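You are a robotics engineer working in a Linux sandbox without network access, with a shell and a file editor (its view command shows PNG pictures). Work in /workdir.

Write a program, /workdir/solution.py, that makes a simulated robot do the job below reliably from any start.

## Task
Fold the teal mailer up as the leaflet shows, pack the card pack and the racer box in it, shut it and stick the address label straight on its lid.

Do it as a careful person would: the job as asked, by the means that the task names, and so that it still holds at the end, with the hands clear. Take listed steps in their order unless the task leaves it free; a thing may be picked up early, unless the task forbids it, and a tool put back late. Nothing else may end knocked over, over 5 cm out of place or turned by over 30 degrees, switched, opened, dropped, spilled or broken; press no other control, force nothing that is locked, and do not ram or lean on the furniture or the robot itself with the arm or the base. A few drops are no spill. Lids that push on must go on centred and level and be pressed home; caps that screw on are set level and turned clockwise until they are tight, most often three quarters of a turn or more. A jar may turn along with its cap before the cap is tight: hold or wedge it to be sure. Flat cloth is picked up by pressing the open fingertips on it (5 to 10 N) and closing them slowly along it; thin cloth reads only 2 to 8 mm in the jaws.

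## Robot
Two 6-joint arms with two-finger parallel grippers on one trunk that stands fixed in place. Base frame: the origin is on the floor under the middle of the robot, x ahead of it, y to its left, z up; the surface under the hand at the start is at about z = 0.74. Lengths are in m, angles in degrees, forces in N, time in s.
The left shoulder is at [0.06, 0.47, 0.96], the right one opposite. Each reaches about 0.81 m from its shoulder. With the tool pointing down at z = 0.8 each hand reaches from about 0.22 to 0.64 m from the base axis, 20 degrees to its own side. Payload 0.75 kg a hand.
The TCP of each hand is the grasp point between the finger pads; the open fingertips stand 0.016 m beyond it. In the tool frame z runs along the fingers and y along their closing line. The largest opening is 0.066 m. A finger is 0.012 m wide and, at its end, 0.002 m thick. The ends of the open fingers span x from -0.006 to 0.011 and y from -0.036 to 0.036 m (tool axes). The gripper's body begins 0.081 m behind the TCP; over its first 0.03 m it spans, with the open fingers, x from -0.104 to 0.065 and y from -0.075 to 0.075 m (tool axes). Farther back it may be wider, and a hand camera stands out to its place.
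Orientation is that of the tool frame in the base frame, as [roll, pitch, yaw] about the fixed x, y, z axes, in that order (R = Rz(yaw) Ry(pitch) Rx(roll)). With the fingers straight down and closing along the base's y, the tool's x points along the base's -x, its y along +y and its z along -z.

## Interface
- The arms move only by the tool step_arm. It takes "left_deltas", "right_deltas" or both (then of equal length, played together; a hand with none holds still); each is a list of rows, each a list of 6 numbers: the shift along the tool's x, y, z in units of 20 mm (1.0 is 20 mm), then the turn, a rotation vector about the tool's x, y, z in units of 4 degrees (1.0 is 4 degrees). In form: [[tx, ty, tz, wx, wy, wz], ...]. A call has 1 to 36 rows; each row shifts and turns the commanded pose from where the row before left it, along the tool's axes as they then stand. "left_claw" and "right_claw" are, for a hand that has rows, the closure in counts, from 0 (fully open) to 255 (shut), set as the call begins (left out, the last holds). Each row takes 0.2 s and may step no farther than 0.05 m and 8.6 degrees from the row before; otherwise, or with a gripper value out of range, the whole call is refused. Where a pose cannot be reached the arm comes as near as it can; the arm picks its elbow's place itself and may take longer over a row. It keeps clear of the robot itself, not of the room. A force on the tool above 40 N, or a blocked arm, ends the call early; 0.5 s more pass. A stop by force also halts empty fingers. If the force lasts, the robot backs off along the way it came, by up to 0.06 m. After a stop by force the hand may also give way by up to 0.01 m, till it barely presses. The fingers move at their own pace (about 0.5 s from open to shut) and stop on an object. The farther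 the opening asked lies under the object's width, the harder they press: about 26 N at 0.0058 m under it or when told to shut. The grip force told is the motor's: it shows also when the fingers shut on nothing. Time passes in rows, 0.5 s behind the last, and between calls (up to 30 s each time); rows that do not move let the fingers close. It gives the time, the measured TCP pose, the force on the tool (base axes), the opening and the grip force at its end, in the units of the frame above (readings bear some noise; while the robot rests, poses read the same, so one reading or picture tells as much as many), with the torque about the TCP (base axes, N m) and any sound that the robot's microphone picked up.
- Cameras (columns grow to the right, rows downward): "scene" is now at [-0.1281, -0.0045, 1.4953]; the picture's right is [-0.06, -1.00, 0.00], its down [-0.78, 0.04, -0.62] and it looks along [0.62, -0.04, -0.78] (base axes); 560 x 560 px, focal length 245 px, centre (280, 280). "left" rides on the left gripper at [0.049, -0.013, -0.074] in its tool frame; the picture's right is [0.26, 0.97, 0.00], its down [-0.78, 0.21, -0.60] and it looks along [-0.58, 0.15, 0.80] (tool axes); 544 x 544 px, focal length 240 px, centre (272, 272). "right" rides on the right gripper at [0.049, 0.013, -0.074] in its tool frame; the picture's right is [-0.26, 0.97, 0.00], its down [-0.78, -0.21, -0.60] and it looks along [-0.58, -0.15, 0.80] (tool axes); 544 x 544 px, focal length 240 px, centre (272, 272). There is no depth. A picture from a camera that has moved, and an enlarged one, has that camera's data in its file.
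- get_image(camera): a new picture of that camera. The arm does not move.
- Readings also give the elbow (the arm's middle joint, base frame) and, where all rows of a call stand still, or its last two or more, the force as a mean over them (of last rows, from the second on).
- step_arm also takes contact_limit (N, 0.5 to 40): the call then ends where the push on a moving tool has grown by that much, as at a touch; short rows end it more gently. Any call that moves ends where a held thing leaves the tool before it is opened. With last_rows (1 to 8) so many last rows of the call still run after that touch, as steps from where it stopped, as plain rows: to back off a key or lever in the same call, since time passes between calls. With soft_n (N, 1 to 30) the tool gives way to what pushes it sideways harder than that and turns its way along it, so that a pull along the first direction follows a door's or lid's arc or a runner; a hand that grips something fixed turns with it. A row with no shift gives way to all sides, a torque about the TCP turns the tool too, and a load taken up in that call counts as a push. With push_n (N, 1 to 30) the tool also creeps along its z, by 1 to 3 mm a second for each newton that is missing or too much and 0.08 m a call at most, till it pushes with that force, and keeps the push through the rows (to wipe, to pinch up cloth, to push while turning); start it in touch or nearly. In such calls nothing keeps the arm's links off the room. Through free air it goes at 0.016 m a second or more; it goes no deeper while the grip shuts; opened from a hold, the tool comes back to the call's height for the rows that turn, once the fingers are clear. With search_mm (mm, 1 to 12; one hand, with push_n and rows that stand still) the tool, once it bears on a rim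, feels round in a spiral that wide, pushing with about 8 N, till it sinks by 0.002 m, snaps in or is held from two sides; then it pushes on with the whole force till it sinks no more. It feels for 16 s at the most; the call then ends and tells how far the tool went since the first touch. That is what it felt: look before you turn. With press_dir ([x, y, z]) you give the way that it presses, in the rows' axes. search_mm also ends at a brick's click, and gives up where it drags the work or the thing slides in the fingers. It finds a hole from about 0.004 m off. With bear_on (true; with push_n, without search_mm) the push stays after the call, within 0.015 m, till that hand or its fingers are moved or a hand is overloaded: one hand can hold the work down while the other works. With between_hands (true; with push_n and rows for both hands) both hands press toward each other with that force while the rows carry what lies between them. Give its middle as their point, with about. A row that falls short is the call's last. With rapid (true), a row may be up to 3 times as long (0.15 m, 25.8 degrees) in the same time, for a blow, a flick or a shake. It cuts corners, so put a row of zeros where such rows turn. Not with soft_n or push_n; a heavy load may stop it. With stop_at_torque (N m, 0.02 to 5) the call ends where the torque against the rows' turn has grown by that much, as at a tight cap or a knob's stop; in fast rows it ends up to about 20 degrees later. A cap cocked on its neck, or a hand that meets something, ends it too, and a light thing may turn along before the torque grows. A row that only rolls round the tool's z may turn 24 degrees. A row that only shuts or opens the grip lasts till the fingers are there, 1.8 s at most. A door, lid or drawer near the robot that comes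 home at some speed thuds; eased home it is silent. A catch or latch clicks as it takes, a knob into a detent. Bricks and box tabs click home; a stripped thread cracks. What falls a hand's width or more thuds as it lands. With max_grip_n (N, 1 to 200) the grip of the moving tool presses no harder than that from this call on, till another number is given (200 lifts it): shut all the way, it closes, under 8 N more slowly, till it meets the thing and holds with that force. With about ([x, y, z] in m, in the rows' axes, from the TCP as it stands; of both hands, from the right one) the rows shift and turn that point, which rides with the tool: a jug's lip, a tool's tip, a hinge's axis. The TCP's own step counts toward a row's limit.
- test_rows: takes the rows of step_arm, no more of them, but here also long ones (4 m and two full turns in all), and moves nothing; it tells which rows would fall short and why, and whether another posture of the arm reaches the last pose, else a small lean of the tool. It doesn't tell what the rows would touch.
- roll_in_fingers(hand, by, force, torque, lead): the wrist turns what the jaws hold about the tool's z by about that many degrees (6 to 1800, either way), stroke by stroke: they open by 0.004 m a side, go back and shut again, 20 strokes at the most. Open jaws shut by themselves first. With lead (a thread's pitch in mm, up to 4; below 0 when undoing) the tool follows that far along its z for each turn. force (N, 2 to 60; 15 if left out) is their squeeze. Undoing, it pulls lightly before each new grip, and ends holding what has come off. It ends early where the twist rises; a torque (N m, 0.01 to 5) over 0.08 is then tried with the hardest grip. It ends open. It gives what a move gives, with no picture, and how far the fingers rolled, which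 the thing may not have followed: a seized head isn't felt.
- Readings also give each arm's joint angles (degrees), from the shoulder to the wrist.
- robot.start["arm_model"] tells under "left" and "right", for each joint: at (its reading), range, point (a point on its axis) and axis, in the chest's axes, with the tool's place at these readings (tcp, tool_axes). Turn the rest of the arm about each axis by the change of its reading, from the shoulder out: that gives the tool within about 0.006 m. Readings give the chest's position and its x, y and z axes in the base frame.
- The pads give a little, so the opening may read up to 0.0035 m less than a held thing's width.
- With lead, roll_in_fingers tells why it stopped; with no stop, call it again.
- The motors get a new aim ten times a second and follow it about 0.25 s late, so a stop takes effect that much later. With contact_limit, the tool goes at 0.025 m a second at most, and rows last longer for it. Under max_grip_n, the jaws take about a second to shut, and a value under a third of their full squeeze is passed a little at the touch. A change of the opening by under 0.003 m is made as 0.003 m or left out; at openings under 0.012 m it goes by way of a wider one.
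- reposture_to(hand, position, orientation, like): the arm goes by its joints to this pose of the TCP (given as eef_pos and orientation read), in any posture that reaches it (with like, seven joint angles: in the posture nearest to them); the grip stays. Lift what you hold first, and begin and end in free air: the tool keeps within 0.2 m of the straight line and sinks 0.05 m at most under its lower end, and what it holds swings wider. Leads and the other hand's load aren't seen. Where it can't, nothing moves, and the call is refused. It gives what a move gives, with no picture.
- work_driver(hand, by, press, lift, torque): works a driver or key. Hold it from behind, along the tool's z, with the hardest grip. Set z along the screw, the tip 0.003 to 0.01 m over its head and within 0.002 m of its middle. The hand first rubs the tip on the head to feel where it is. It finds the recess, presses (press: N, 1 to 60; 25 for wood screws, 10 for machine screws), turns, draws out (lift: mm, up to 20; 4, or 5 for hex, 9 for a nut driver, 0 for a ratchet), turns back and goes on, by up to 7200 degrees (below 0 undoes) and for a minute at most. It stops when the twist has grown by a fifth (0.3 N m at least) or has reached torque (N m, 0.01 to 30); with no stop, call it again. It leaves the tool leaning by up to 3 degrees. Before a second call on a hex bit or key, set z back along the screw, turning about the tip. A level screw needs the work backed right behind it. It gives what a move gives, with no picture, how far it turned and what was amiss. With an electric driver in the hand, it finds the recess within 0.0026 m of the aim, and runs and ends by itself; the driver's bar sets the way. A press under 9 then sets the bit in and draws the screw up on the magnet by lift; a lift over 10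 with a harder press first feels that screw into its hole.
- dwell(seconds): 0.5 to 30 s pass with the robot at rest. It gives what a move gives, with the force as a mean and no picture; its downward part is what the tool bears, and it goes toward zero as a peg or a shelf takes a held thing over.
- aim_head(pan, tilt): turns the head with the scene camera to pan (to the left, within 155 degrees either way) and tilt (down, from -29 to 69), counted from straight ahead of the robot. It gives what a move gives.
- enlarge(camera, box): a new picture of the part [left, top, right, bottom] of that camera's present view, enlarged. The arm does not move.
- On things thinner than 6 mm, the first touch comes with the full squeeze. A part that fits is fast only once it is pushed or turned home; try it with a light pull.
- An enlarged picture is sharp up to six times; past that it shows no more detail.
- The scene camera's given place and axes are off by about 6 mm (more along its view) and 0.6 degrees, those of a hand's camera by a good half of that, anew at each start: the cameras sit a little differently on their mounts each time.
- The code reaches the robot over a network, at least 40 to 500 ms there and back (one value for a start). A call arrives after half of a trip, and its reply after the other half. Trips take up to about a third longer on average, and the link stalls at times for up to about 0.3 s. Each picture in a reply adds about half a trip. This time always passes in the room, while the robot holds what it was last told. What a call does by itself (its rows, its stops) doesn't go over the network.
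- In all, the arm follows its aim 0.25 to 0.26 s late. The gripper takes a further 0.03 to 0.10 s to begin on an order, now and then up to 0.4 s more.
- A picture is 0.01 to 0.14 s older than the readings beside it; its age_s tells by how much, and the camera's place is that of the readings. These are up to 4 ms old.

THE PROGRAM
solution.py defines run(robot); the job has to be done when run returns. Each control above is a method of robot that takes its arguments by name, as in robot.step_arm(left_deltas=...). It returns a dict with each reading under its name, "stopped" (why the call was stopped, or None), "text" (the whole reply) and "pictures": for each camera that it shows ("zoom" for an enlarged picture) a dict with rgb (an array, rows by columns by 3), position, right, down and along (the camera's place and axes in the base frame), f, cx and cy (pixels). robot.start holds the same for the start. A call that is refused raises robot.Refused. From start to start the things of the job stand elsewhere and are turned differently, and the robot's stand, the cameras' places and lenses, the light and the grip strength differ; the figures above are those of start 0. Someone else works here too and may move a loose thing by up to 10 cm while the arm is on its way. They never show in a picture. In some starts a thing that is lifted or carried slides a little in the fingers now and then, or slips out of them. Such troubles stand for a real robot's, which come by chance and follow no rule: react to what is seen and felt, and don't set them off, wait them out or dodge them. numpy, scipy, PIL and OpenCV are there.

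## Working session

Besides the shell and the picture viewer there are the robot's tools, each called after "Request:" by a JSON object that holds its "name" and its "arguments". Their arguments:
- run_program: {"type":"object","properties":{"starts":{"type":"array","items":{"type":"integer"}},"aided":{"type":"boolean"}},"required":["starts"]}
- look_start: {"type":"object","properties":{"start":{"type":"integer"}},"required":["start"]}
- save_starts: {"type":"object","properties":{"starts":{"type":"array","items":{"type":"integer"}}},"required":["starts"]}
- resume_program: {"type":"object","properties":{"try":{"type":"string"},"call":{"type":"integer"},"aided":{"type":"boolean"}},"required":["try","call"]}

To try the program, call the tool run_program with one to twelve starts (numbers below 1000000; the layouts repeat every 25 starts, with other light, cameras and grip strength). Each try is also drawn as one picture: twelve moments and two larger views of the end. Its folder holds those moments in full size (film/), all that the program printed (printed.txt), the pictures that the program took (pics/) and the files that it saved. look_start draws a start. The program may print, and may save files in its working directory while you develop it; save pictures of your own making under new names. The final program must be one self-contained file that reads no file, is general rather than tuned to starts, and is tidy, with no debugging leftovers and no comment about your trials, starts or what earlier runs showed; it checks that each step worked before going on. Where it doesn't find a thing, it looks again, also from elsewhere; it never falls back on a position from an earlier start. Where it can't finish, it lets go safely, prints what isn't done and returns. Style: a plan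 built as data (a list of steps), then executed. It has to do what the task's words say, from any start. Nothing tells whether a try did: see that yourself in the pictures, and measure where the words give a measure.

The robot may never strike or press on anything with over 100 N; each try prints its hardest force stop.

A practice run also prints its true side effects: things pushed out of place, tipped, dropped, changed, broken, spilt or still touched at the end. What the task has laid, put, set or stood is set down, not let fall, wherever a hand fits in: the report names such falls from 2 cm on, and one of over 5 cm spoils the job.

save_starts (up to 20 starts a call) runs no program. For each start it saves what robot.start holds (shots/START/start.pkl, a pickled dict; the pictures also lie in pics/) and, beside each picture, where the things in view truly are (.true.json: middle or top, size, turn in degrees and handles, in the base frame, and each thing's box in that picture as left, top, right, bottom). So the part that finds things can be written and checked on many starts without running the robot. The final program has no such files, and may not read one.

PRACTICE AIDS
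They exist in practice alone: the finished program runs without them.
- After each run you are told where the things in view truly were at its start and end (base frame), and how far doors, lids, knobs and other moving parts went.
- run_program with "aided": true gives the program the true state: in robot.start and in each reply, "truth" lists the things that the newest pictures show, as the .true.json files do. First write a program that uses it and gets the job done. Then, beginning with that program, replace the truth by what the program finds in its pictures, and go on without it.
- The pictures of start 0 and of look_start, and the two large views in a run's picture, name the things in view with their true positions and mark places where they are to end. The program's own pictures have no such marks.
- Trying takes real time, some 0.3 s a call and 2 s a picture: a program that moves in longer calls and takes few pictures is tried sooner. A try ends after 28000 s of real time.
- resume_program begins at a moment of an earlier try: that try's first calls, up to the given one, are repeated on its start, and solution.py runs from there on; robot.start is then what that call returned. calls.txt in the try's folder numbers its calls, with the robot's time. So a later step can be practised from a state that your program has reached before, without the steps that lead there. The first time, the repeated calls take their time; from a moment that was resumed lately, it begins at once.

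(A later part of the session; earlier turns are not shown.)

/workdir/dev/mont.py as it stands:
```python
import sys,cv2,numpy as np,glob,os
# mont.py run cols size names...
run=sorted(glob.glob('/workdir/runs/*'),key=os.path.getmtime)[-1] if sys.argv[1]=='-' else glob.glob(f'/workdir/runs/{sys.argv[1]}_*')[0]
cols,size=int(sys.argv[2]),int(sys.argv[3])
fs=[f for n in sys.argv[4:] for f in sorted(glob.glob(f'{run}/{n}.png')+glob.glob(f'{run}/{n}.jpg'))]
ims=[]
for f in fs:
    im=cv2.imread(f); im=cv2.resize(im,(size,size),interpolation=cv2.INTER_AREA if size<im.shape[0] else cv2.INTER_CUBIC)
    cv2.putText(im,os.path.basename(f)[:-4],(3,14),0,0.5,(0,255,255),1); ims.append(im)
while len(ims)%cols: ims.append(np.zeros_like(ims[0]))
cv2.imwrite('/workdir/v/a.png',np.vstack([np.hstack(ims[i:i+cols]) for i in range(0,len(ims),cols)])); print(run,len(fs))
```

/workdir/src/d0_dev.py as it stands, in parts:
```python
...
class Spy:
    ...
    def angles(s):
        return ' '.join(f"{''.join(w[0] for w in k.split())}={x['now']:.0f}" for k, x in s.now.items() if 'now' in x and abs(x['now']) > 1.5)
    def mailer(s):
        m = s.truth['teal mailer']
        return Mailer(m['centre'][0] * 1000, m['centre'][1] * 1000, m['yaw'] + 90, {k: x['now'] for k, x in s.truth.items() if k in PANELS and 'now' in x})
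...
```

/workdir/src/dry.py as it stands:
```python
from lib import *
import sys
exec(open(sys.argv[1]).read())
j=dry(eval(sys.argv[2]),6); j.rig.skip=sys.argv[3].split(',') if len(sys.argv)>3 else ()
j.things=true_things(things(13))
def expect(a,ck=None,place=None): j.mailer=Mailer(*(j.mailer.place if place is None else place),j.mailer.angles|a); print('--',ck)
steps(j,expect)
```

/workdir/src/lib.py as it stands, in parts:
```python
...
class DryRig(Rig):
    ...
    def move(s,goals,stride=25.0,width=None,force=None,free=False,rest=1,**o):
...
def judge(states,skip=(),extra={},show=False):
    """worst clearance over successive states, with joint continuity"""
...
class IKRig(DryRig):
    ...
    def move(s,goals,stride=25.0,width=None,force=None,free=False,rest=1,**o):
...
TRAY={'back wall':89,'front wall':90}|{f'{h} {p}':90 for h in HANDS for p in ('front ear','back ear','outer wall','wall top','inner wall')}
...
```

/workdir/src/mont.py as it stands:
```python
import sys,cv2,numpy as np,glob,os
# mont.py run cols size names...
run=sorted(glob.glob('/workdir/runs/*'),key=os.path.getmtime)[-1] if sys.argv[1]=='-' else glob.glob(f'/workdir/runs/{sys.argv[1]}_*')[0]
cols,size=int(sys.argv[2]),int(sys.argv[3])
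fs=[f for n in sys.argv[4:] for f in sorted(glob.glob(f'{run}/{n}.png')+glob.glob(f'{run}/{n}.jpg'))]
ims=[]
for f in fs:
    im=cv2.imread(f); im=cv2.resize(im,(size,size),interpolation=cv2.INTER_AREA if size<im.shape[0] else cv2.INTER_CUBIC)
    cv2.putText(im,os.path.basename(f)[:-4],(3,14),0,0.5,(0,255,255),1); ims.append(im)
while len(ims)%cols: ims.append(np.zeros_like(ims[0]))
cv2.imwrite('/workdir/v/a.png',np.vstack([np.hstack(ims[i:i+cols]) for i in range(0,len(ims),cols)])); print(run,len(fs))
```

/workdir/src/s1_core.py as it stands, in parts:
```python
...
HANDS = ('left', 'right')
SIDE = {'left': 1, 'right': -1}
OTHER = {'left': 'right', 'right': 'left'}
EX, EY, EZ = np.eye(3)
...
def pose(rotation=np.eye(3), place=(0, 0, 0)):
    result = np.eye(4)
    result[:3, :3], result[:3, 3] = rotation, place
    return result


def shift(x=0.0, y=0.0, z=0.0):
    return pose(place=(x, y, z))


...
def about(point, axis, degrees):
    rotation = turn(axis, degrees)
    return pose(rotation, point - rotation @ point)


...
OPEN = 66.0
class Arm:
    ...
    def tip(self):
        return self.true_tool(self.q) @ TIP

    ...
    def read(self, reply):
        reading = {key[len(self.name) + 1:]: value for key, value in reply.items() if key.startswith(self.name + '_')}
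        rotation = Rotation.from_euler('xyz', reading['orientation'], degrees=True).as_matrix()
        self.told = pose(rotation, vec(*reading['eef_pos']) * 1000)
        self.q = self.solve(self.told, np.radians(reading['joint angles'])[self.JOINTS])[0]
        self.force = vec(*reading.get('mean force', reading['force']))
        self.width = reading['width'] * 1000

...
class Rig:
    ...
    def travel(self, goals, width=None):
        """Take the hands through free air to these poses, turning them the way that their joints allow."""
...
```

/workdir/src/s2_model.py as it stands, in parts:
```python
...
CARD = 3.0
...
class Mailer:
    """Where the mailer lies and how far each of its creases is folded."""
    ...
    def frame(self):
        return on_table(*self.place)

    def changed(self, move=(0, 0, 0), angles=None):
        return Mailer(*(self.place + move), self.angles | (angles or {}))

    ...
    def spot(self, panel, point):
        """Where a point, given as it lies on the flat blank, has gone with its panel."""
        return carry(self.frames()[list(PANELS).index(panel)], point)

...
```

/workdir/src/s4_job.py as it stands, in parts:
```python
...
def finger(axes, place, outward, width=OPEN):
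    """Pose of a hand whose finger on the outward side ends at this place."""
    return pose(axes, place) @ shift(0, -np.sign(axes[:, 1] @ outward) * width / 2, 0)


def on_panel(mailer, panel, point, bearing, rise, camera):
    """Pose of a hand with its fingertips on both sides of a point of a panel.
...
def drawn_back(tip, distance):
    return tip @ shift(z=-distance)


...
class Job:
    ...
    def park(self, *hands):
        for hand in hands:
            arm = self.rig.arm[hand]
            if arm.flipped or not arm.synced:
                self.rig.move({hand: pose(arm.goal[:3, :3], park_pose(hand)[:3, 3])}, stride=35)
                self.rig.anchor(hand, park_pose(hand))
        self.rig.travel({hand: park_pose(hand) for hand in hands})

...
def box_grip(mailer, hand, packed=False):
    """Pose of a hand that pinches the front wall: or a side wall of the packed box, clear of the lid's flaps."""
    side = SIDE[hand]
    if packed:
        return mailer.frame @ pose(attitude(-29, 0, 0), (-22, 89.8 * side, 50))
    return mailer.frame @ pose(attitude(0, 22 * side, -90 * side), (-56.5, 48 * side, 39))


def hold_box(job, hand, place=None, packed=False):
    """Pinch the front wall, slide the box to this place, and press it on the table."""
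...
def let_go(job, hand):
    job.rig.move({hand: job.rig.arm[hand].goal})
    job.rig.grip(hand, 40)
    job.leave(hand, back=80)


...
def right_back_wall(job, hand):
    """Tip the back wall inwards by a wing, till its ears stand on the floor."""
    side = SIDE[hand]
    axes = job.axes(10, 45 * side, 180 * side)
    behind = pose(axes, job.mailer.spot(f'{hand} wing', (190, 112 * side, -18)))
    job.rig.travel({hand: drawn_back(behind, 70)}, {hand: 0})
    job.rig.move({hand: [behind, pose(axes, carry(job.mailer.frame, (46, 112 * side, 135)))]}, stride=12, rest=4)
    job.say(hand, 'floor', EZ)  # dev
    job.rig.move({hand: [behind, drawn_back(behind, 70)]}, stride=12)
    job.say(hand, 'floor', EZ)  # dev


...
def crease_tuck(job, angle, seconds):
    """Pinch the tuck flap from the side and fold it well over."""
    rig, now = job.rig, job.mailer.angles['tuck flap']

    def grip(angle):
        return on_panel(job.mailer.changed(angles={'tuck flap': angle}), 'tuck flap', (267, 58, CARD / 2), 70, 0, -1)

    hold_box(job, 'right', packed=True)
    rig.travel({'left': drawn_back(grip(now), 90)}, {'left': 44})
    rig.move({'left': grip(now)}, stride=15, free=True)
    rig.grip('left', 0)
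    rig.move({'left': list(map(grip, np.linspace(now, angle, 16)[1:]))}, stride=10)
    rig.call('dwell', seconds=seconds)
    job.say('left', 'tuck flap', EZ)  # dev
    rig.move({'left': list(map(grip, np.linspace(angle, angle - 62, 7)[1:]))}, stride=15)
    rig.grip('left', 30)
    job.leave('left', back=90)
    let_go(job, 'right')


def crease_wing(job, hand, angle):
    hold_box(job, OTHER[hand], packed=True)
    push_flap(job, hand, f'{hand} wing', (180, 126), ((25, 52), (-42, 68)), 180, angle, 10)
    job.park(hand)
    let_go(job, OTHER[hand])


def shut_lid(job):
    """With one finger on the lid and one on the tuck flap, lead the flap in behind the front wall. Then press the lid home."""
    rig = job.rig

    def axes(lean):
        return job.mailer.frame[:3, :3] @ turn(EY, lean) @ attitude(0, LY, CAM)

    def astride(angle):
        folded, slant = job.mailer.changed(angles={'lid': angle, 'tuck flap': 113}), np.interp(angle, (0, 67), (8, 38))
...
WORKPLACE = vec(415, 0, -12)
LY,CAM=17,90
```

```bash
cd /workdir/src; cat lib.py; cat o13.py
```

```text
import os,glob; os.environ['OFFLINE']='1'
for f in sorted(glob.glob('/workdir/src/s[0-9]*.py'))+['/workdir/src/d0_dev.py']: exec(compile(open(f).read(),f,'exec'))
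def start(s): return pickle.load(open(f'/workdir/shots/{s}/start.pkl','rb'))
import json
def things(s,cam='scene'): return {x['name']:x for x in json.load(open(f'/workdir/shots/{s}/pics/000_{cam}.true.json'))['things']}
def true_mailer(s):
    t=things(s)['teal mailer']; return Mailer(t['centre'][0]*1000,t['centre'][1]*1000,t['yaw']+90)
from scipy.optimize import nnls
def box(x,y,z): return np.array([[a,b,c] for a in x for b in y for c in z],float)
def mailer_parts(m): return {n:carry(f,[[x,y,z] for x,y in p.corners for z in (0,3)]) for f,(n,p) in zip(m.frames(),PANELS.items())}
def hand_parts(G,w,h):
    f=np.vstack([box((-a,a),(i,o),(z,)) for z,a,i,o in ((0,5.5,0,2.5),(-57,24,4,25),(-70,28,5,26),(-97,21,7,26))])+[0,w/2,0]; s=-13 if h=='left' else 13
    P={'f+':f,'f-':f*[1,-1,1],'rail':box((-22,22),(-75,75),(-97,-122)),'cube':box((22,62),(s-13,s+13),(-88,-112)),'d405':box((-115,-40),(-22,22),(-113,-160)),
       'motor':box((-40,15),(-20,20),(-122,-155)),'wrist':box((-28,28),(-28,28),(-155,-235))}
    return {k:carry(G,v) for k,v in P.items()}
def cdist(a,b):
    ca,cb=a.mean(0),b.mean(0); lo=norm(ca-cb)-norm(a-ca,axis=1).max()-norm(b-cb,axis=1).max()
    if lo>50: return lo
    Mx=np.zeros((5,len(a)+len(b))); Mx[:3]=np.vstack([a-ca,ca-b]).T/1000; Mx[3,:len(a)]=30; Mx[4,len(a):]=30
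    return nnls(Mx,[0,0,0,30,30],maxiter=2000)[1]*1000
PLATFORM=box((-300,178),(-700,700),(770,833))
ARM={h:Arm(h,start(13)) for h in HANDS}
def short(n): return ''.join(x[0] for x in n.split()) if ' ' in n else n
def gaps(m,hands,extra={},thr=12,ik=True):
    Pm=mailer_parts(m); H={h:hand_parts(G,w,h) for h,(G,w) in hands.items()}; out={}
    for h,(G,w) in hands.items():
        if ik:
            a=ARM[h]
            try:
                q=a.joints_for(G); mg=np.degrees(np.minimum(q-a.limits[:,0],a.limits[:,1]-q))
                if mg.min()<6: out[f'{h[0]} IK{mg.argmin()}']=mg.min()
                fr=np.eye(4); pt=[]
                for ax,p,an in zip(a.axes,a.points,q-a.zero):
                    pt.append(carry(fr,p)); fr=fr@about(p,ax,np.degrees(an))
                H[h]['arm']=np.vstack([box(*[(-25,25)]*3)+pt[4],box(*[(-30,30)]*3)+pt[2]])
            except Setback: out[h[0]+' IK']=-1
        for k,v in H[h].items():
            if k[0]!='f': out[f'{h[0]}.{k}-table']=v[:,2].min()-740
            for n,p in {**Pm,'platform':PLATFORM,**extra}.items(): out[f"{h[0]}.{k}-{short(n)}"]=cdist(v,p)
    if len(H)==2:
        for k,v in H['left'].items():
            for n,p in H['right'].items(): out[f'l.{k}-r.{n}']=cdist(v,p)
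    return {k:round(v) for k,v in out.items() if v<thr or 'IK' in k}
def draw(m,hands,name='/workdir/v/b.png',extra={},size=420,span=520):
    """three orthographic views"""
    from scipy.spatial import ConvexHull
    parts=[(v,(160,150,20)) for v in mailer_parts(m).values()]+[(v,(0,120,230)) for v in extra.values()]
    for h,(G,w) in hands.items(): parts+=[(v,(60,60,200) if h=='left' else (60,60,60)) for v in hand_parts(G,w,h).values()]
    ims=[]; c=carry(m.frame,(20,0,0))
    for A_ in (np.array([[0,-1,0],[-1,0,0]]),np.array([[0,-1,0],[0,0,-1]]),np.array([[1,0,0],[0,0,-1]])):
        im=np.full((size,size,3),255,np.uint8); o=c+(0,0,span*.35*(A_[1,2]!=0))
        for v,col in parts:
            p=((v-o)@A_.T*size/span+size/2); cv2.polylines(im,[cv2.convexHull((p*16).astype(np.int32))],True,col,1,cv2.LINE_AA,4)
        ims.append(im)
    im=np.hstack(ims)
    if name: cv2.imwrite(name,im)
    return im
def optimise(f,x0,sig,n=600,seed=0):
    """maximise f by a small evolution strategy"""
    rg=np.random.default_rng(seed); x=np.array(x0,float); sig=np.array(sig,float); best=(f(x),x.copy()); s=sig.copy()
    for g in range(n//20):
        X=x+s*rg.standard_normal((20,len(x))); v=np.array([f(a) for a in X]); i=np.argsort(-v)[:5]
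        if v[i[0]]>best[0]: best=(v[i[0]],X[i[0]].copy())
        s=0.7*s+0.3*np.sqrt(((X[i]-x)**2).mean(0)); x=X[i].mean(0)
    return best
class DryRig(Rig):
    """kinematic stand-in that reports reach and clearance"""
    def __init__(s,job,thr=6):
        s.job=job; s.arm={h:Arm(h,start(13)) for h in HANDS}; s.thr=thr; s.heard=''; s.n=0; s.extra={}; s.skip=(); s.frames=[]; s.robot=None
        for h in HANDS: s.anchor(h,park_pose(h))
    def anchor(s,h,tip,flipped=False):
        a=s.arm[h]; a.q=a.joints_for(tip,flipped=flipped); a.goal=tip; a.synced=True
    def settle(s,*a,**k): pass
    def grip(s,h,w,**k): s.arm[h].width=w
    def move(s,goals,stride=25.0,width=None,force=None,free=False,rest=1,**o):
        goals={h:g if isinstance(g,list) else [g] for h,g in goals.items()}
        ways=s.in_step({h:s.arm[h].goal for h in goals},goals,20,8); out={}
        for h,w in (width or {}).items(): s.arm[h].width=w
        for i in range(1,len(next(iter(ways.values())))):
            for h in ways:
                a=s.arm[h]; q=a.joints_for(ways[h][i],a.q); j=np.degrees(np.abs(q-a.q).max()); a.q=q; a.goal=ways[h][i]
                mg=np.degrees(np.minimum(q-a.limits[:,0],a.limits[:,1]-q))
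                if mg.min()<8: out[f'{h[0]}.IK{mg.argmin()}']=min(out.get(f'{h[0]}.IK{mg.argmin()}',99),round(mg.min()))
                if j>25: out[f'{h[0]}.jump']=round(j)
            for k,v in gaps(s.job.mailer,{h:(a.goal,a.width) for h,a in s.arm.items()},s.extra,30,False).items():
                two='-r.' in k
                if (v<s.thr or two and v<25) and not any(k[2]=='f' and k.endswith('-'+x) for x in s.skip): out[k]=min(out.get(k,99),v)
        s.n+=1; s.frames.append((s.job.mailer,{h:(a.goal,a.width) for h,a in s.arm.items()}))
        if out: print(s.n,' '.join(f'{k}={v}' for k,v in out.items()))
def dry(m,thr=6):
    j=object.__new__(Job); j.mailer=m; j.rig=DryRig(j,thr); j.look=lambda *a,**k:None; j.say=lambda *a,**k:None; return j
def worst(m,hands,skip=(),extra={}):
    g=gaps(m,hands,extra,thr=60)
    g={k:(-50 if v<0 else v*2) if 'IK' in k else v-20*('-r.' in k) for k,v in g.items() if not any(k[2]=='f' and k.endswith('-'+x) for x in skip)}
    k=min(g,key=g.get) if g else None
    return (g[k],k) if g else (60,None)
DryRig.call=lambda *a,**k:None
def judge(states,skip=(),extra={},show=False):
    """worst clearance over successive states, with joint continuity"""
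    q={}; out=[]
    for m,H in states:
        g=gaps(m,H,extra,thr=60,ik=False)
        g={k:v-15*('-r.' in k) for k,v in g.items() if not any(k[2]=='f' and k.endswith('-'+x) for x in skip)}
        for h,(G,w) in H.items():
            a=ARM[h]
            try:
                q[h]=a.joints_for(G,q.get(h)); mg=np.degrees(np.minimum(q[h]-a.limits[:,0],a.limits[:,1]-q[h])); g[f'{h[0]}.IK{mg.argmin()}']=round(mg.min()); g[h[0]+'.sing']=round(abs(np.degrees(q[h][4])))
                a.joints_for(shift(12,-12*SIDE[h],0)@G,q[h])
            except Setback: g[h[0]+'.IK']=-40
        k=min(g,key=g.get); out.append((g[k],k))
    if show: print(out)
    v=np.array([v for v,k in out]); return v.min()+0.02*np.minimum(v,25).sum()
def best(f,x0s,sig,skip,n=240,cost=lambda x:0,extra={}):
    for x0 in x0s:
        b=optimise(lambda x:judge(f(x),skip,extra)-cost(x),x0,sig,n); print(np.round(b[1]),end=' '); judge(f(b[1]),skip,extra,True)
class IKRig(DryRig):
    """reach only: worst joint margin, least wrist bend, worst jump"""
    def move(s,goals,stride=25.0,width=None,force=None,free=False,rest=1,**o):
        goals={h:g if isinstance(g,list) else [g] for h,g in goals.items()}
        ways=s.in_step({h:s.arm[h].goal for h in goals},goals,40,12)
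        for h in ways:
            a=s.arm[h]
            for t in ways[h][1:]:
                q=a.joints_for(t,a.q); a.q=q; a.goal=t
                mg=np.degrees(np.minimum(q-a.limits[:,0],a.limits[:,1]-q))
                if mg.min()<s.mg[0]: s.mg=(mg.min(),h[0]+str(mg.argmin()))
                if t[2,3]<TABLE+150: s.sing=min(s.sing,abs(np.degrees(q[4])))
def reach(f,m):
    j=dry(m); j.rig.__class__=IKRig; j.rig.mg=(99,''); j.rig.sing=99
    try: f(j)
    except Setback as e: return 'X'+str(e)[4]+str(e).split('reach')[-1].replace(' ','').replace('.',' ')
    return f'{j.rig.mg[0]:.0f}{j.rig.mg[1]}/{j.rig.sing:.0f}'
def layout(s):
    t=things(s); l=t['address label']; y=l['yaw']; c=vec(*l['centre'][:2])*1000+42*vec(cos(y+90),sin(y+90))
    F=carry(on_table(*c,y),box((-60,60),(-59,59),(0,77)))
    a,b=(vec(*t[k]['centre'][:2])*1000 for k in ('card pack','racer box')); yb=t['card pack']['yaw']-3
    B=carry(on_table(*(a+b)/2,yb),box((-65,65),(-135,135),(0,9)))
    I=[carry(on_table(*a,t['card pack']['yaw']),box((-28,28),(-45,45),(9,27))),carry(on_table(*b,t['racer box']['yaw']),box((-47,47),(-20,20),(9,31)))]
    return F,B,I
TRAY={'back wall':89,'front wall':90}|{f'{h} {p}':90 for h in HANDS for p in ('front ear','back ear','outer wall','wall top','inner wall')}
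def qs(h,G,near=None):
    try: return np.degrees(ARM[h].joints_for(G,near)).round().astype(int)
    except Setback: return 'X'
from lib import *
import sys
def label_frame(s):
    L=things(s)['address label']; return on_table(L['centre'][0]*1000,L['centre'][1]*1000,L['yaw']+90,75)
def lgrip(f,side,beta,psi,phi,cam):
    # side +1: hand on the label's left; beta diagonal toward the free end; psi bend up of the end; phi twist
    return f@shift(-30,side*14,0)@pose(turn(EX,side*phi)@turn(EY,psi)@turn(EZ,side*(90+beta))@np.column_stack([cam*EY,-cam*EZ,-EX]))
def clear(s,G):
    F=layout(s)[0]; F[:,2]=np.minimum(F[:,2],815); F=carry(label_frame(s),box((-13,101),(-59,59),(-75,0))); H=hand_parts(G,24,'right')
    g={k+'-t':v[:,2].min()-740 for k,v in H.items()}|{k+'-P':cdist(v,PLATFORM) for k,v in H.items()}|{k+'-F':cdist(v,F) for k,v in H.items()}
    k=min(g,key=g.get); return round(g[k]),k
if __name__=='__main__':
  for beta,psi,phi in eval(sys.argv[1]):
    res=[]
    for s in range(25):
        b=(-99,'')
        for side in (1,-1):
            for cam in (1,-1):
                G=lgrip(label_frame(s),side,beta,psi,phi,cam)
                for fl in (False,True):
                    if ARM['right'].reaches(drawn_back(G,50),G,raised(G,60),flipped=fl):
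                        c=clear(s,G); b=max(b,(c[0],f"{'L' if side>0 else 'R'}{'+' if cam>0 else '-'}{'f' if fl else ''}"))
        res.append(f'{b[0]}{b[1]}' if b[0]>-99 else 'X')
    print(beta,psi,phi,*res)
```

View /workdir/start0/pics/000_scene.png

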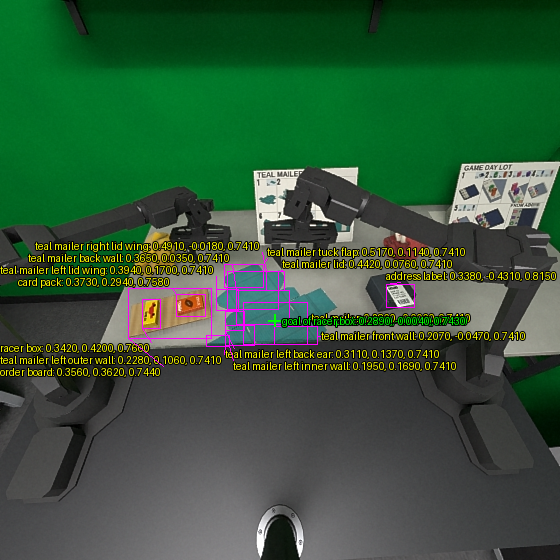

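```bash
cd /workdir/runs; ls 062_start13 | head -80; cat 062_start13/log.txt | cut -c1-260 | tail -50
```

```text
calls.txt
ck_i1.pkl
ck_i2.pkl
ck_m.pkl
ck_p2.pkl
ck_shut.pkl
ck_t.pkl
ck_w1.pkl
ck_w2.pkl
film
film.png
log.txt
look00.pkl
look01.pkl
look02.pkl
look03.pkl
look04.pkl
look05.pkl
look06.pkl
look07.pkl
look08.pkl
pics
printed.txt
s00.png
s01.png
s02.png
s03.png
s04.png
s13.png
s14.png
s15.png
s16.png
s17.png
s18.png
s19.png
s20.png
s21.png
s22.png
s23.png
s24.png
s25.png
s26.png
solution.py
look [381. 112.   0.] fw=90 bw=89? lfe=90 lbe=90 low=90 lwt=93 liw=86 rfe=90? rbe=90? row=90? rwt=82? riw=98? rw=4? heard: click, click
== checkpoint p2 call 538 t 912.2
look [370.  18.   0.] fw=90? bw=89? lfe=90 lbe=90 low=90 lwt=93 liw=86 rfe=90? rbe=90? row=90? rwt=82 riw=97? rw=4 
== checkpoint m call 562 t 945.6
s05 low=90 lfe=90 lwt=93 liw=86 lbe=90 rw=4 rwt=82 fw=90 at [370.  18.   0.] tip [-51.3 309.2  15.8] F [ 0. -0.  4.] w 55.1
s06 rwt=82 fw=90 riw=97 bw=89 rw=4 row=90 rfe=90 rbe=90 lwt=93 at [370.  18.   0.] tip [ 2.1  4.5 95.3] F [ 0. -3.  3.] w 55.1
s07 fw=90 riw=97 bw=89 row=90 rfe=90 rbe=90 rwt=82 liw=86 lfe=90 low=90 at [370.  18.   0.] tip [ 2.4  3.5 10.1] F [-5.  8.  5.] w 55.1
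s08 fw=90 riw=97 bw=90 row=90 rfe=90 rbe=90 rwt=82 liw=86 lfe=90 low=90 at [370.  18.   0.] tip [ 1.9  7.8 10. ] F [-5.  9.  0.] w 61.9
look [370.  18.   0.] fw=90? bw=90? lfe=90 lbe=90 low=90 lwt=93 liw=86 rfe=90? rbe=90? row=90? rwt=82 riw=97? rw=4  ('c', array([  1., -24.,   3.]), 0)
== checkpoint i1 call 588 t 998.0
s09 rw=4 rwt=82 row=90 rbe=90 riw=97 rfe=90 low=90 at [370.  18.   0.] tip [-10.  414.6  19.4] F [1. 0. 3.] w 38.8
s10 lwt=93 liw=86 low=90 fw=90 lfe=90 lbe=90 bw=90 rwt=82 at [370.  18.   0.] tip [ 1.  53.5 94.4] F [ 2. -2.  3.] w 38.8
s11 liw=86 low=90 lfe=90 fw=90 lbe=90 lwt=93 bw=90 riw=97 rfe=90 row=90 at [370.  18.   0.] tip [ 2.7 55.1 13.7] F [-2.  3. 10.] w 38.8
s12 liw=86 low=90 lfe=90 fw=90 lbe=90 lwt=93 bw=90 riw=97 rfe=90 row=90 at [370.  18.   0.] tip [ 2.3 58.6 13.9] F [-3.  5. -0.] w 46.0
look [370.  18.   0.] fw=90? bw=90? lfe=90 lbe=90 low=90 lwt=93 liw=86 rfe=90? rbe=90? row=90? rwt=82 riw=97? rw=4  ('c', array([  1., -24.,   3.]), 0) ('r', array([ 3., 36.,  3.]), 0)
== checkpoint i2 call 615 t 1051.3
s13 rfe=90 rwt=82 riw=98 row=90 rbe=90 tf=136 l=3 lwt=93 fw=90 rw=4 at [371.  17.  -1.] tip [267.3  57.5   0.7] F [-5.  1.  7.] w 1.9
look [371.  17.  -1.] fw=90? bw=90? tf=76 lfe=90 lbe=90 low=90 lwt=93 liw=86 rfe=90? rbe=90? row=90? rwt=82 riw=97? rw=4  ('c', array([  0.4, -24. ,   3. ]), 1) ('r', array([ 2.4, 36. ,  3. ]), 1)
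== checkpoint t call 645 t 1116.0
s14 rfe=90 rwt=82 riw=98 row=90 lw=35 rbe=90 l=22 lwt=93 rw=4 fw=90 tf=76 at [367.  18.   1.] tip [178.   47.5   5.3] F [-4.  9.  6.] w 0.0
s15 lw=21 rfe=90 rwt=82 riw=98 row=90 rbe=90 lwt=93 rw=4 fw=90 lbe=90 low=90 at [362.  19.   3.] tip [184.9  97.4  -3.4] F [ 1.  0. -5.] w 0.0
look [369.  18.   0.] fw=90? bw=91? l=10? tf=76 lfe=90 lbe=90 low=90 lwt=93 liw=86 lw=17 rfe=90? rbe=90? row=90? rwt=82 riw=97? rw=4  ('c', array([  0., -24.,   3.]), 1) ('r', array([ 0., 36.,  3.]), 2)
== checkpoint w1 call 674 t 1167.9
s16 lfe=90 lwt=93 low=90 liw=87 rw=35 lbe=90 l=22 rwt=88 lw=16 fw=90 rbe=90 at [363.  16.  -3.] tip [172.9 -48.5   0.7] F [ -3. -13.   6.] w 0.0
s17 rw=19 lfe=90 lwt=94 liw=87 low=90 lbe=90 rwt=89 lw=16 rbe=90 fw=90 row=90 at [354.  13.  -8.] tip [176.1 -90.   -3.8] F [ 0.  0. -5.] w 0.0
look [365.  17.  -1.] fw=90? bw=91? l=11? tf=78 lfe=90 lbe=90 low=90 lwt=92 liw=87 lw=16 rfe=90? rbe=90? row=90? rwt=89 riw=90? rw=17  ('c', array([ -1.6, -24. ,   3. ]), -1) ('r', array([ 0.4, 35. ,  3. ]), 1)
== checkpoint w2 call 703 t 1219.9
s18 rwt=89 tf=112 row=90 riw=90 rw=17 rfe=90 l=13 rbe=90 lw=16 lwt=92 fw=90 at [365.  17.  -1.] tip [ -2.7  24.1 152.4] F [ 1. -1.  6.] w 40.7
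s19 rwt=89 tf=111 rw=13 row=90 riw=90 rfe=90 l=22 rbe=90 lw=16 lwt=92 fw=90 at [365.  17.  -1.] tip [ 24.   24.1 146.8] F [ 10. -10.   2.] w 41.0
s20 rwt=89 tf=113 rw=-21 row=90 riw=90 l=34 rfe=90 rbe=90 lw=15 lwt=92 fw=90 at [365.  17.  -1.] tip [  8.3  23.9 135.7] F [ 8. -9.  4.] w 41.4
s21 rwt=89 tf=115 rw=-49 row=90 riw=90 l=51 rfe=90 rbe=90 lwt=93 fw=90 at [365.  17.  -1.] tip [ -3.3  23.1 115.9] F [ 1. -2. 10.] w 41.4
s22 rwt=89 rw=-59 tf=111 row=90 riw=90 l=63 rfe=90 rbe=90 fw=90 lwt=95 lw=-7 at [365.  17.  -1.] tip [-11.7  22.7 101.2] F [-0. -1.  9.] w 41.4
s23 rwt=89 tf=87 rw=-58 row=90 riw=90 rfe=90 rbe=90 l=62 fw=90 lwt=95 lfe=90 at [364.  17.  -1.] tip [-12.1  27.7 103.5] F [ 9. -9. -2.] w 66.1
s24 rw=-72 rwt=89 tf=52 row=90 riw=90 fw=91 rfe=90 rbe=90 l=86 lfe=90 lwt=95 at [364.  17.  -1.] tip [-23.   28.5  72.6] F [-8. 16. 18.] w 66.1
s25 rw=-72 rwt=89 tf=41 row=90 riw=90 fw=91 rfe=90 rbe=90 l=87 lfe=90 lwt=95 at [364.  17.  -1.] tip [-23.   28.6  71.4] F [-6. 13. 27.] w 66.1
look [347.  25.   1.] fw=91? bw=91? l=52 tf=66 lfe=90 lbe=90 low=90 lwt=95 liw=86 lw=-6 rfe=90? rbe=90? row=90 rwt=89 riw=90? rw=-40  ('c', array([ -2.4, -24. ,   3. ]), 0) ('r', array([-0.4, 36. ,  3. ]), 1)
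== checkpoint shut call 736 t 1265.3
s26 lw=-6 lwt=95 rw=-40 low=90 liw=86 rwt=89 l=52 row=90 tf=66 at [347.  25.   1.] tip [  17.3 -314.1  222. ] F [-8. -2. -2.] w 0.0
NOTE 739 right hand out of reach, approached as far as the arm can : row 2 (row 2: the arm would meet the robot's body; short by 0.018 m and 0.0 degrees)
trouble {'right': (array([ -45.,    3.,  162., -124.,  -69.,   99.]), (np.float64(38.089138119772), np.float64(0.8990268999011168)))}
ob,expect)
  File "solution.py", line 1275, in steps
    if job.rig.robot: probe(job)
  File "solution.py", line 1255, in probe
    rig.move({'right':drawn_back(G,35)},width={'right':26},free=True); rig.settle('right'); tell('t0')
  File "solution.py", line 298, in move
    self.play({hand: way + way[-1:] * rest for hand, way in commands.items()}, width or {}, options)
  File "solution.py", line 326, in play
    raise (Slip if 'held thing' in trouble else Setback)(f'a move was stopped: {trouble}')
<run_path>.Setback: a move was stopped: right hand out of reach, approached as far as the arm can
```

```bash
cd /workdir/src; python3 mont.py 062 4 380 s13 s14 s15 s16 s18 s20 s22 s25
```

```text
/workdir/runs/062_start13 8
```

View /workdir/v/a.png

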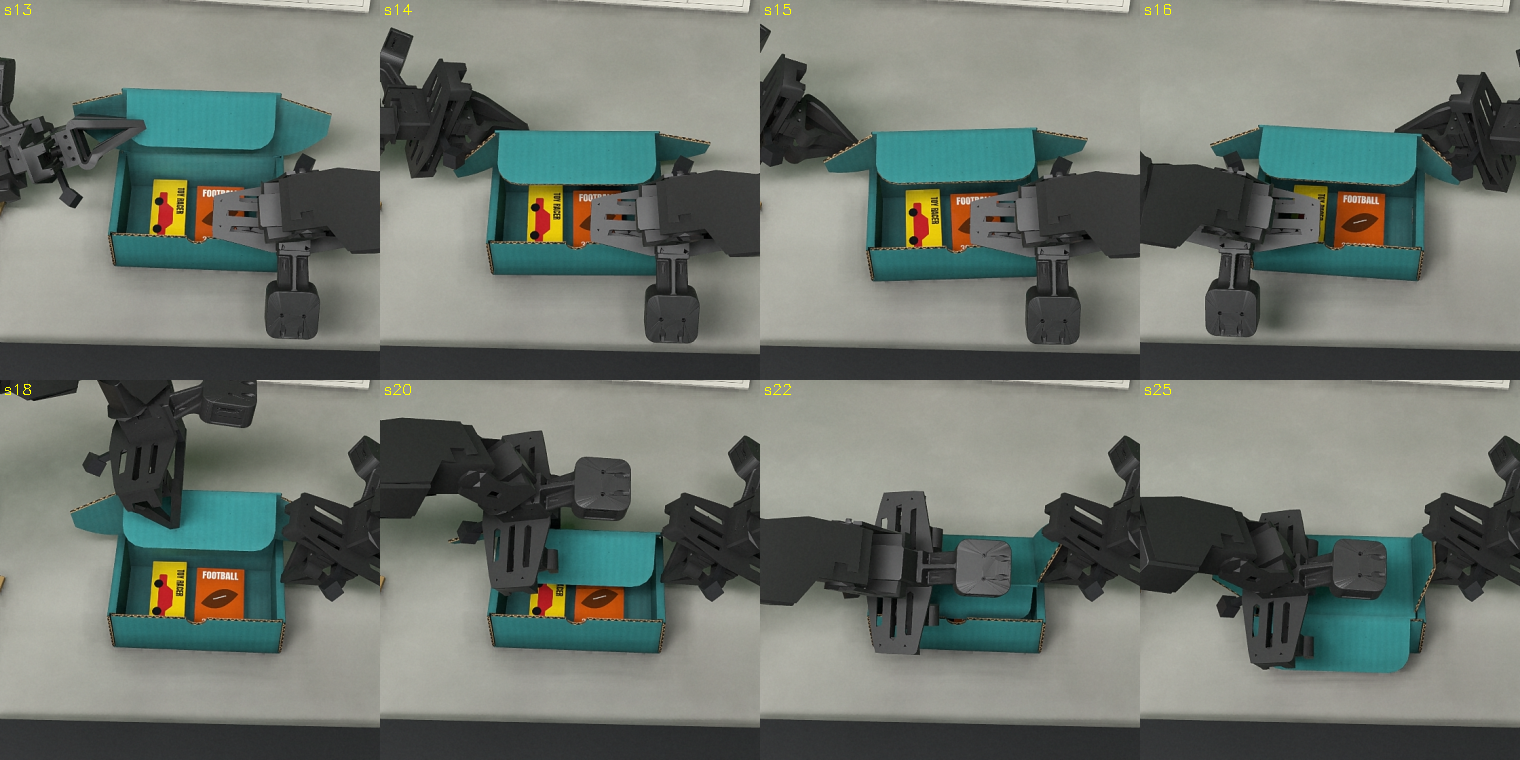

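```bash
cd /workdir/src; python3 - <<'E'
import re
s=open('s4_job.py').read()
a=s.index("def crease_wing(job, hand, angle):"); b=s.index("def shut_lid(job):")
s=s[:a]+'''def start_wing(job, hand):
    """Pinch a wing and turn it forwards. A mere push would only shut the lid."""
    rig, side, wing = job.rig, SIDE[hand], f'{hand} wing'
    now = job.mailer.angles[wing]

    def grip(angle):
        return on_panel(job.mailer.changed(angles={wing: angle}), wing, (186, 118 * side, CARD / 2), WB * side, WR, WC * side)

    rig.travel({hand: drawn_back(grip(now), 80)}, {hand: 44})
    rig.move({hand: grip(now)}, stride=15, free=True)
    rig.grip(hand, 0)
    rig.move({hand: list(map(grip, np.linspace(now, WT, 12)[1:]))}, stride=10, rest=8)
    job.say(hand, wing, EZ)  # dev
    rig.move({hand: list(map(grip, np.linspace(WT, 50, 6)[1:]))}, stride=15)
    rig.grip(hand, 36)
    rig.move({hand: drawn_back(grip(50), 70)}, free=True)
    job.say(hand, wing, EZ)  # dev
    job.mailer = job.mailer.changed(angles={wing: 50})


def crease_wing(job, hand, opening):
    """Wipe a wing over with one finger while the other passes behind the lid, and squeeze the two together."""
    rig, side, wing = job.rig, SIDE[hand], f'{hand} wing'
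    axes, ahead, now = job.axes(0, WL * side, WC2 * side), -job.mailer.frame[:3, 0], job.mailer.angles[wing]

    def wiping(angle, under=1.0, reach=126):
        return finger(axes, job.mailer.changed(angles={wing: angle}).spot(wing, (182, reach * side, -under)), ahead)

    def around(width):
        return pose(axes, job.mailer.spot('lid', (182, 30 * side, width / 2 - 1)))

    rig.travel({hand: drawn_back(wiping(now, 16), 60)}, {hand: OPEN})
    rig.move({hand: wiping(now, 16)}, stride=15, free=True)
    rig.move({hand: [*map(wiping, np.linspace(now, 130, 7)), shift(*-26 * ahead) @ around(OPEN)]}, stride=8, force={hand: -4 * side * job.mailer.frame[:3, 1]})
    job.say(hand, 'lid', ahead)  # dev
    rig.move({hand: around(opening)}, width={hand: opening}, rest=15)
    job.say(hand, 'lid', ahead)  # dev
    rig.move({hand: shift(*-26 * ahead) @ around(OPEN)}, width={hand: OPEN}, rest=2)
    rig.move({hand: [wiping(130), wiping(110), wiping(90), wiping(85, 12), drawn_back(wiping(85, 12), 70)]}, stride=12)
    job.say(hand, 'lid', ahead)  # dev
    job.mailer = job.mailer.changed(angles={wing: 92})


def fold_wing(job, hand):
    hold_box(job, OTHER[hand], packed=True)
    if job.mailer.angles[f'{hand} wing'] < 40:
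        start_wing(job, hand)
    crease_wing(job, hand, 22)
    job.park(hand)
    let_go(job, OTHER[hand])


'''+s[b:]
s=s.replace("LY,CAM=17,90","LY,CAM=17,90\nWB,WR,WC,WT,WL,WC2=60,0,1,100,62,90")
open('s4_job.py','w').write(s)
E
cat > o15.py <<'E'
from lib import *
import lib,itertools
for place in ((370,20,0),(370,-60,0),(400,20,0)):
  M=Mailer(*place,TRAY|{'tuck flap':76})
  for hand in HANDS:
    side=SIDE[hand]; wing=f'{hand} wing'
    for b in (35,45,60,72):
        out=[]
        for cam in (1,-1):
            st=[]
            for w in (0,20,40,60,80,100):
                m=M.changed(angles={wing:w}); st.append((m,{hand:(on_panel(m,wing,(186,118*side,1.5),b*side,0,cam*side),3),OTHER[hand]:(box_grip(m,OTHER[hand],True),9)}))
            print(place,hand,b,cam,end=' '); judge(st,('lw','rw','low','row','lwt','rwt','liw','riw','lfe','rfe','lbe','rbe','fw'),show=True)
  break
E
python3 o15.py | sed 's/np.float64//g'
```

```text
(370, 20, 0) left 35 1 [(13, 'r.d405-platform'), (13, 'r.d405-platform'), (13, 'r.d405-platform'), (11, 'l.f--tf'), (0, 'l.f--tf'), (0, 'l.f--tf')]
(370, 20, 0) left 35 -1 [(13, 'r.d405-platform'), (13, 'r.d405-platform'), (13, 'r.d405-platform'), (-40, 'l.IK'), (-40, 'l.IK'), (-40, 'l.IK')]
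(370, 20, 0) left 45 1 [(13, 'r.d405-platform'), (13, 'r.d405-platform'), (6, 'l.sing'), (13, 'r.d405-platform'), (7, 'l.f--tf'), (0, 'l.f--tf')]
(370, 20, 0) left 45 -1 [(13, 'r.d405-platform'), (13, 'r.d405-platform'), (6, 'l.sing'), (13, 'r.d405-platform'), (7, 'l.f+-tf'), (0, 'l.f+-tf')]
(370, 20, 0) left 60 1 [(13, 'r.d405-platform'), (13, 'r.d405-platform'), (8, 'l.IK5'), (-40, 'l.IK'), (-40, 'l.IK'), (-40, 'l.IK')]
(370, 20, 0) left 60 -1 [(13, 'r.d405-platform'), (13, 'r.d405-platform'), (13, 'r.d405-platform'), (-40, 'l.IK'), (-40, 'l.IK'), (-40, 'l.IK')]
(370, 20, 0) left 72 1 [(13, 'r.d405-platform'), (13, 'r.d405-platform'), (1, 'l.IK5'), (-40, 'l.IK'), (-40, 'l.IK'), (-40, 'l.IK')]
(370, 20, 0) left 72 -1 [(13, 'r.d405-platform'), (13, 'r.d405-platform'), (7, 'l.IK3'), (-40, 'l.IK'), (-40, 'l.IK'), (-40, 'l.IK')]
(370, 20, 0) right 35 1 [(13, 'l.d405-platform'), (13, 'l.d405-platform'), (13, 'l.d405-platform'), (11, 'r.f+-tf'), (0, 'r.f+-tf'), (0, 'r.f+-tf')]
(370, 20, 0) right 35 -1 [(13, 'l.d405-platform'), (13, 'l.d405-platform'), (5, 'r.IK5'), (-40, 'r.IK'), (-40, 'r.IK'), (-40, 'r.IK')]
(370, 20, 0) right 45 1 [(13, 'l.d405-platform'), (13, 'l.d405-platform'), (5, 'r.sing'), (13, 'l.d405-platform'), (7, 'r.f+-tf'), (0, 'r.f+-tf')]
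(370, 20, 0) right 45 -1 [(13, 'l.d405-platform'), (13, 'l.d405-platform'), (4, 'r.sing'), (13, 'l.d405-platform'), (7, 'r.f--tf'), (0, 'r.f--tf')]
(370, 20, 0) right 60 1 [(13, 'l.d405-platform'), (13, 'l.d405-platform'), (2, 'r.IK5'), (-40, 'r.IK'), (-40, 'r.IK'), (-40, 'r.IK')]
(370, 20, 0) right 60 -1 [(13, 'l.d405-platform'), (13, 'l.d405-platform'), (4, 'r.IK3'), (-40, 'r.IK'), (-40, 'r.IK'), (-40, 'r.IK')]
(370, 20, 0) right 72 1 [(13, 'l.d405-platform'), (13, 'l.d405-platform'), (-40, 'r.IK'), (-40, 'r.IK'), (-40, 'r.IK'), (-40, 'r.IK')]
(370, 20, 0) right 72 -1 [(13, 'l.d405-platform'), (13, 'l.d405-platform'), (-40, 'r.IK'), (-40, 'r.IK'), (-40, 'r.IK'), (-40, 'r.IK')]
```

```bash
cd /workdir/src; cat > o15.py <<'E'
from lib import *
SK=('lw','rw','low','row','lwt','rwt','liw','riw','lfe','rfe','lbe','rbe','fw')
for place in ((385,20,0),(385,-60,0)):
  M=Mailer(*place,TRAY|{'tuck flap':76})
  for hand in HANDS:
    side=SIDE[hand]; wing=f'{hand} wing'
    for b,top,lag,pt in ((20,90,0,(194,124)),(20,95,12,(194,124)),(30,90,0,(192,124)),(30,95,12,(192,124)),(30,100,15,(190,124)),(0,90,12,(194,126))):
        out=[]
        for cam in (1,):
            st=[]
            for w in np.linspace(0,top,6):
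                m=M.changed(angles={wing:w}); g=on_panel(m,wing,(pt[0],pt[1]*side,1.5),b*side,0,cam*side)
                g=about(g[:3,3],EZ,-side*lag*w/top)@g
                st.append((m,{hand:(g,3),OTHER[hand]:(box_grip(m,OTHER[hand],True),9)}))
            print(place[1],hand,b,top,lag,end=' '); judge(st[2:],SK,show=True)
E
python3 o15.py | sed 's/np.float64//g'
```

```text
20 left 20 90 0 [(23, 'l.f--tf'), (10, 'l.f--tf'), (0, 'l.f--tf'), (0, 'l.f--tf')]
20 left 20 95 12 [(23, 'l.f--tf'), (10, 'l.f--tf'), (0, 'l.f--tf'), (0, 'l.f--tf')]
20 left 30 90 0 [(26, 'r.d405-platform'), (17, 'l.f--tf'), (3, 'l.f--tf'), (0, 'l.f--tf')]
20 left 30 95 12 [(26, 'r.d405-platform'), (18, 'l.f--tf'), (4, 'l.f--tf'), (0, 'l.f--tf')]
20 left 30 100 15 [(26, 'r.d405-platform'), (16, 'l.f--tf'), (2, 'l.f--tf'), (0, 'l.f--tf')]
20 left 0 90 12 [(9, 'l.f--tf'), (0, 'l.f--tf'), (0, 'l.f--tf'), (0, 'l.f--tf')]
20 right 20 90 0 [(23, 'r.f+-tf'), (10, 'r.f+-tf'), (0, 'r.f+-tf'), (0, 'r.f+-tf')]
20 right 20 95 12 [(23, 'r.f+-tf'), (10, 'r.f+-tf'), (0, 'r.f+-tf'), (0, 'r.f+-tf')]
20 right 30 90 0 [(26, 'l.d405-platform'), (17, 'r.f+-tf'), (3, 'r.f+-tf'), (0, 'r.f+-tf')]
20 right 30 95 12 [(26, 'l.d405-platform'), (18, 'r.f+-tf'), (4, 'r.f+-tf'), (0, 'r.f+-tf')]
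20 right 30 100 15 [(26, 'l.d405-platform'), (16, 'r.f+-tf'), (2, 'r.f+-tf'), (0, 'r.f+-tf')]
20 right 0 90 12 [(9, 'r.f+-tf'), (0, 'r.f+-tf'), (0, 'r.f+-tf'), (0, 'r.f+-tf')]
-60 left 20 90 0 [(23, 'l.f--tf'), (10, 'l.f--tf'), (0, 'l.f--tf'), (0, 'l.f--tf')]
-60 left 20 95 12 [(23, 'l.f--tf'), (10, 'l.f--tf'), (0, 'l.f--tf'), (0, 'l.f--tf')]
-60 left 30 90 0 [(26, 'r.d405-platform'), (17, 'l.f--tf'), (3, 'l.f--tf'), (0, 'l.f--tf')]
-60 left 30 95 12 [(26, 'r.d405-platform'), (18, 'l.f--tf'), (4, 'l.f--tf'), (0, 'l.f--tf')]
-60 left 30 100 15 [(26, 'r.d405-platform'), (16, 'l.f--tf'), (2, 'l.f--tf'), (0, 'l.f--tf')]
-60 left 0 90 12 [(9, 'l.f--tf'), (0, 'l.f--tf'), (0, 'l.f--tf'), (0, 'l.f--tf')]
-60 right 20 90 0 [(23, 'r.f+-tf'), (10, 'r.f+-tf'), (0, 'r.f+-tf'), (0, 'r.f+-tf')]
-60 right 20 95 12 [(23, 'r.f+-tf'), (10, 'r.f+-tf'), (0, 'r.f+-tf'), (0, 'r.f+-tf')]
-60 right 30 90 0 [(26, 'l.d405-platform'), (17, 'r.f+-tf'), (3, 'r.f+-tf'), (0, 'r.f+-tf')]
-60 right 30 95 12 [(26, 'l.d405-platform'), (18, 'r.f+-tf'), (4, 'r.f+-tf'), (0, 'r.f+-tf')]
-60 right 30 100 15 [(26, 'l.d405-platform'), (16, 'r.f+-tf'), (2, 'r.f+-tf'), (0, 'r.f+-tf')]
-60 right 0 90 12 [(9, 'r.f+-tf'), (0, 'r.f+-tf'), (0, 'r.f+-tf'), (0, 'r.f+-tf')]
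```

```bash
cd /workdir/src; cat > o15.py <<'E'
from lib import *
SK=('lw','rw','low','row','lwt','rwt','liw','riw','lfe','rfe','lbe','rbe','fw')
for place in ((385,20,0),):
  M=Mailer(*place,TRAY|{'tuck flap':76})
  for hand in HANDS:
    side=SIDE[hand]; wing=f'{hand} wing'
    for b,top,lag,pt in ((35,90,0,(178,126)),(35,95,10,(178,126)),(38,95,10,(176,126)),(41,95,10,(176,126)),(38,90,10,(172,124)),(38,90,20,(172,124)),(55,85,25,(178,124)),(65,85,35,(178,124))):
        out=[]
        for cam in (1,):
            st=[]
            for w in np.linspace(0,top,9):
                m=M.changed(angles={wing:w}); g=on_panel(m,wing,(pt[0],pt[1]*side,1.5),b*side,0,cam*side)
                g=about(g[:3,3],EZ,-side*lag*w/top)@g
                st.append((m,{hand:(g,3),OTHER[hand]:(box_grip(m,OTHER[hand],True),9)}))
            print(place[1],hand,b,top,lag,end=' '); judge(st[3:],SK,show=True)
E
python3 o15.py | sed 's/np.float64//g'
```

```text
20 left 35 90 0 [(21, 'l.sing'), (17, 'l.sing'), (19, 'l.sing'), (14, 'l.f--tf'), (7, 'l.f--tf'), (0, 'l.f--tf')]
20 left 35 95 10 [(22, 'l.sing'), (17, 'l.sing'), (18, 'l.sing'), (15, 'l.f--tf'), (9, 'l.f--tf'), (2, 'l.f--tf')]
20 left 38 95 10 [(19, 'l.sing'), (12, 'l.sing'), (14, 'l.sing'), (19, 'l.f--tf'), (13, 'l.f--tf'), (6, 'l.f--tf')]
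20 left 41 95 10 [(17, 'l.sing'), (8, 'l.sing'), (10, 'l.sing'), (20, 'l.sing'), (16, 'l.f--tf'), (10, 'l.f--tf')]
20 left 38 90 10 [(20, 'l.sing'), (13, 'l.sing'), (12, 'l.sing'), (18, 'l.sing'), (15, 'l.f--tf'), (9, 'l.f--tf')]
20 left 38 90 20 [(23, 'l.sing'), (16, 'l.sing'), (11, 'l.sing'), (13, 'l.sing'), (18, 'l.f--tf'), (13, 'l.f--tf')]
20 left 55 85 25 [(26, 'r.d405-platform'), (25, 'l.sing'), (19, 'l.sing'), (-40, 'l.IK'), (-40, 'l.IK'), (-40, 'l.IK')]
20 left 65 85 35 [(26, 'r.d405-platform'), (22, 'l.IK5'), (14, 'l.IK5'), (6, 'l.IK5'), (-40, 'l.IK'), (-40, 'l.IK')]
20 right 35 90 0 [(22, 'r.sing'), (19, 'r.sing'), (22, 'r.f+-tf'), (14, 'r.f+-tf'), (7, 'r.f+-tf'), (0, 'r.f+-tf')]
20 right 35 95 10 [(23, 'r.sing'), (19, 'r.sing'), (22, 'r.sing'), (15, 'r.f+-tf'), (9, 'r.f+-tf'), (2, 'r.f+-tf')]
20 right 38 95 10 [(18, 'r.sing'), (14, 'r.sing'), (17, 'r.sing'), (19, 'r.f+-tf'), (13, 'r.f+-tf'), (6, 'r.f+-tf')]
20 right 41 95 10 [(15, 'r.sing'), (9, 'r.sing'), (14, 'r.sing'), (22, 'r.f+-tf'), (16, 'r.f+-tf'), (10, 'r.f+-tf')]
20 right 38 90 10 [(19, 'r.sing'), (14, 'r.sing'), (15, 'r.sing'), (21, 'r.f+-tf'), (15, 'r.f+-tf'), (9, 'r.f+-tf')]
20 right 38 90 20 [(22, 'r.sing'), (16, 'r.sing'), (14, 'r.sing'), (17, 'r.sing'), (18, 'r.f+-tf'), (13, 'r.f+-tf')]
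20 right 55 85 25 [(26, 'l.d405-platform'), (21, 'r.sing'), (15, 'r.IK5'), (-40, 'r.IK'), (-40, 'r.IK'), (-40, 'r.IK')]
20 right 65 85 35 [(26, 'l.d405-platform'), (22, 'r.IK5'), (13, 'r.IK5'), (2, 'r.IK5'), (-40, 'r.IK'), (-40, 'r.IK')]
```

```bash
cd /workdir/src; python3 - <<'E'
s=open('s4_job.py').read()
s=s.replace("""        return on_panel(job.mailer.changed(angles={wing: angle}), wing, (186, 118 * side, CARD / 2), WB * side, WR, WC * side)
""","""        tip = on_panel(job.mailer.changed(angles={wing: angle}), wing, (178, 125 * side, CARD / 2), 35 * side, 0, side)
        return about(tip[:3, 3], EZ, -0.12 * angle * side) @ tip
""")
s=s.replace("WT, 12","95, 12").replace("WT, 50","95, 50").replace("WL * side, WC2 * side","62 * side, 90 * side").replace("\nWB,WR,WC,WT,WL,WC2=60,0,1,100,62,90","")
s=s.replace("np.linspace(95, 50, 6)","np.linspace(95, 45, 6)").replace("drawn_back(grip(50), 70)","drawn_back(grip(45), 70)").replace("angles={wing: 50}","angles={wing: 45}")
open('s4_job.py','w').write(s)
E
cat > x11.py <<'E'
def steps(job,expect):
    fold_wing(job,'left'); expect({},'w1')
    fold_wing(job,'right'); expect({},'w2')
    shut_lid(job); expect({'lid':90,'tuck flap':90},'shut'); job.say()
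E
python3 dry.py x11.py "Mailer(371,17,0,TRAY|{'tuck flap':76})" lw,rw,low,row,lwt,rwt,liw,riw,lfe,rfe,lbe,rbe
```

```text
2 r.f--fw=5
3 r.f--fw=5
4 r.f--fw=5
5 r.f--fw=5
6 r.f--fw=5 l.jump=29 l.f--tf=2
7 l.f--tf=4 r.f--fw=5
8 r.f--fw=5
9 r.f--fw=5
10 r.f--fw=5
11 r.f--fw=5 l.f--tf=2 l.rail-lw=4 l.cube-lw=2
12 l.f+-lid=1 l.f--tf=0 l.rail-lw=4 l.cube-lw=0 r.f--fw=5
13 l.f--tf=2 l.rail-lw=4 l.cube-lw=2 r.f--fw=5
14 r.f--fw=5
15 r.f--fw=5
16 r.f--fw=5
-- w1
20 l.f+-fw=5
21 l.f+-fw=5
22 l.f+-fw=5
23 l.f+-fw=5
24 l.f+-fw=5 r.jump=28 r.f+-tf=2
25 l.f+-fw=5 r.f+-tf=4
26 l.f+-fw=5
27 l.f+-fw=5
28 l.f+-fw=5
29 l.f+-fw=5 r.f+-tf=2 r.rail-rw=4 r.cube-rw=2
30 l.f+-fw=5 r.f+-tf=0 r.f--lid=1 r.rail-rw=4 r.cube-rw=0
31 l.f+-fw=5 r.f+-tf=2 r.rail-rw=4 r.cube-rw=2
32 l.f+-fw=5
33 l.f+-fw=5
34 l.f+-fw=5
-- w2
40 l.f--tf=0
41 l.f+-lid=0 l.f+-tf=0 l.f--tf=0
42 l.f+-tf=0
43 l.f+-tf=0
-- shut
```

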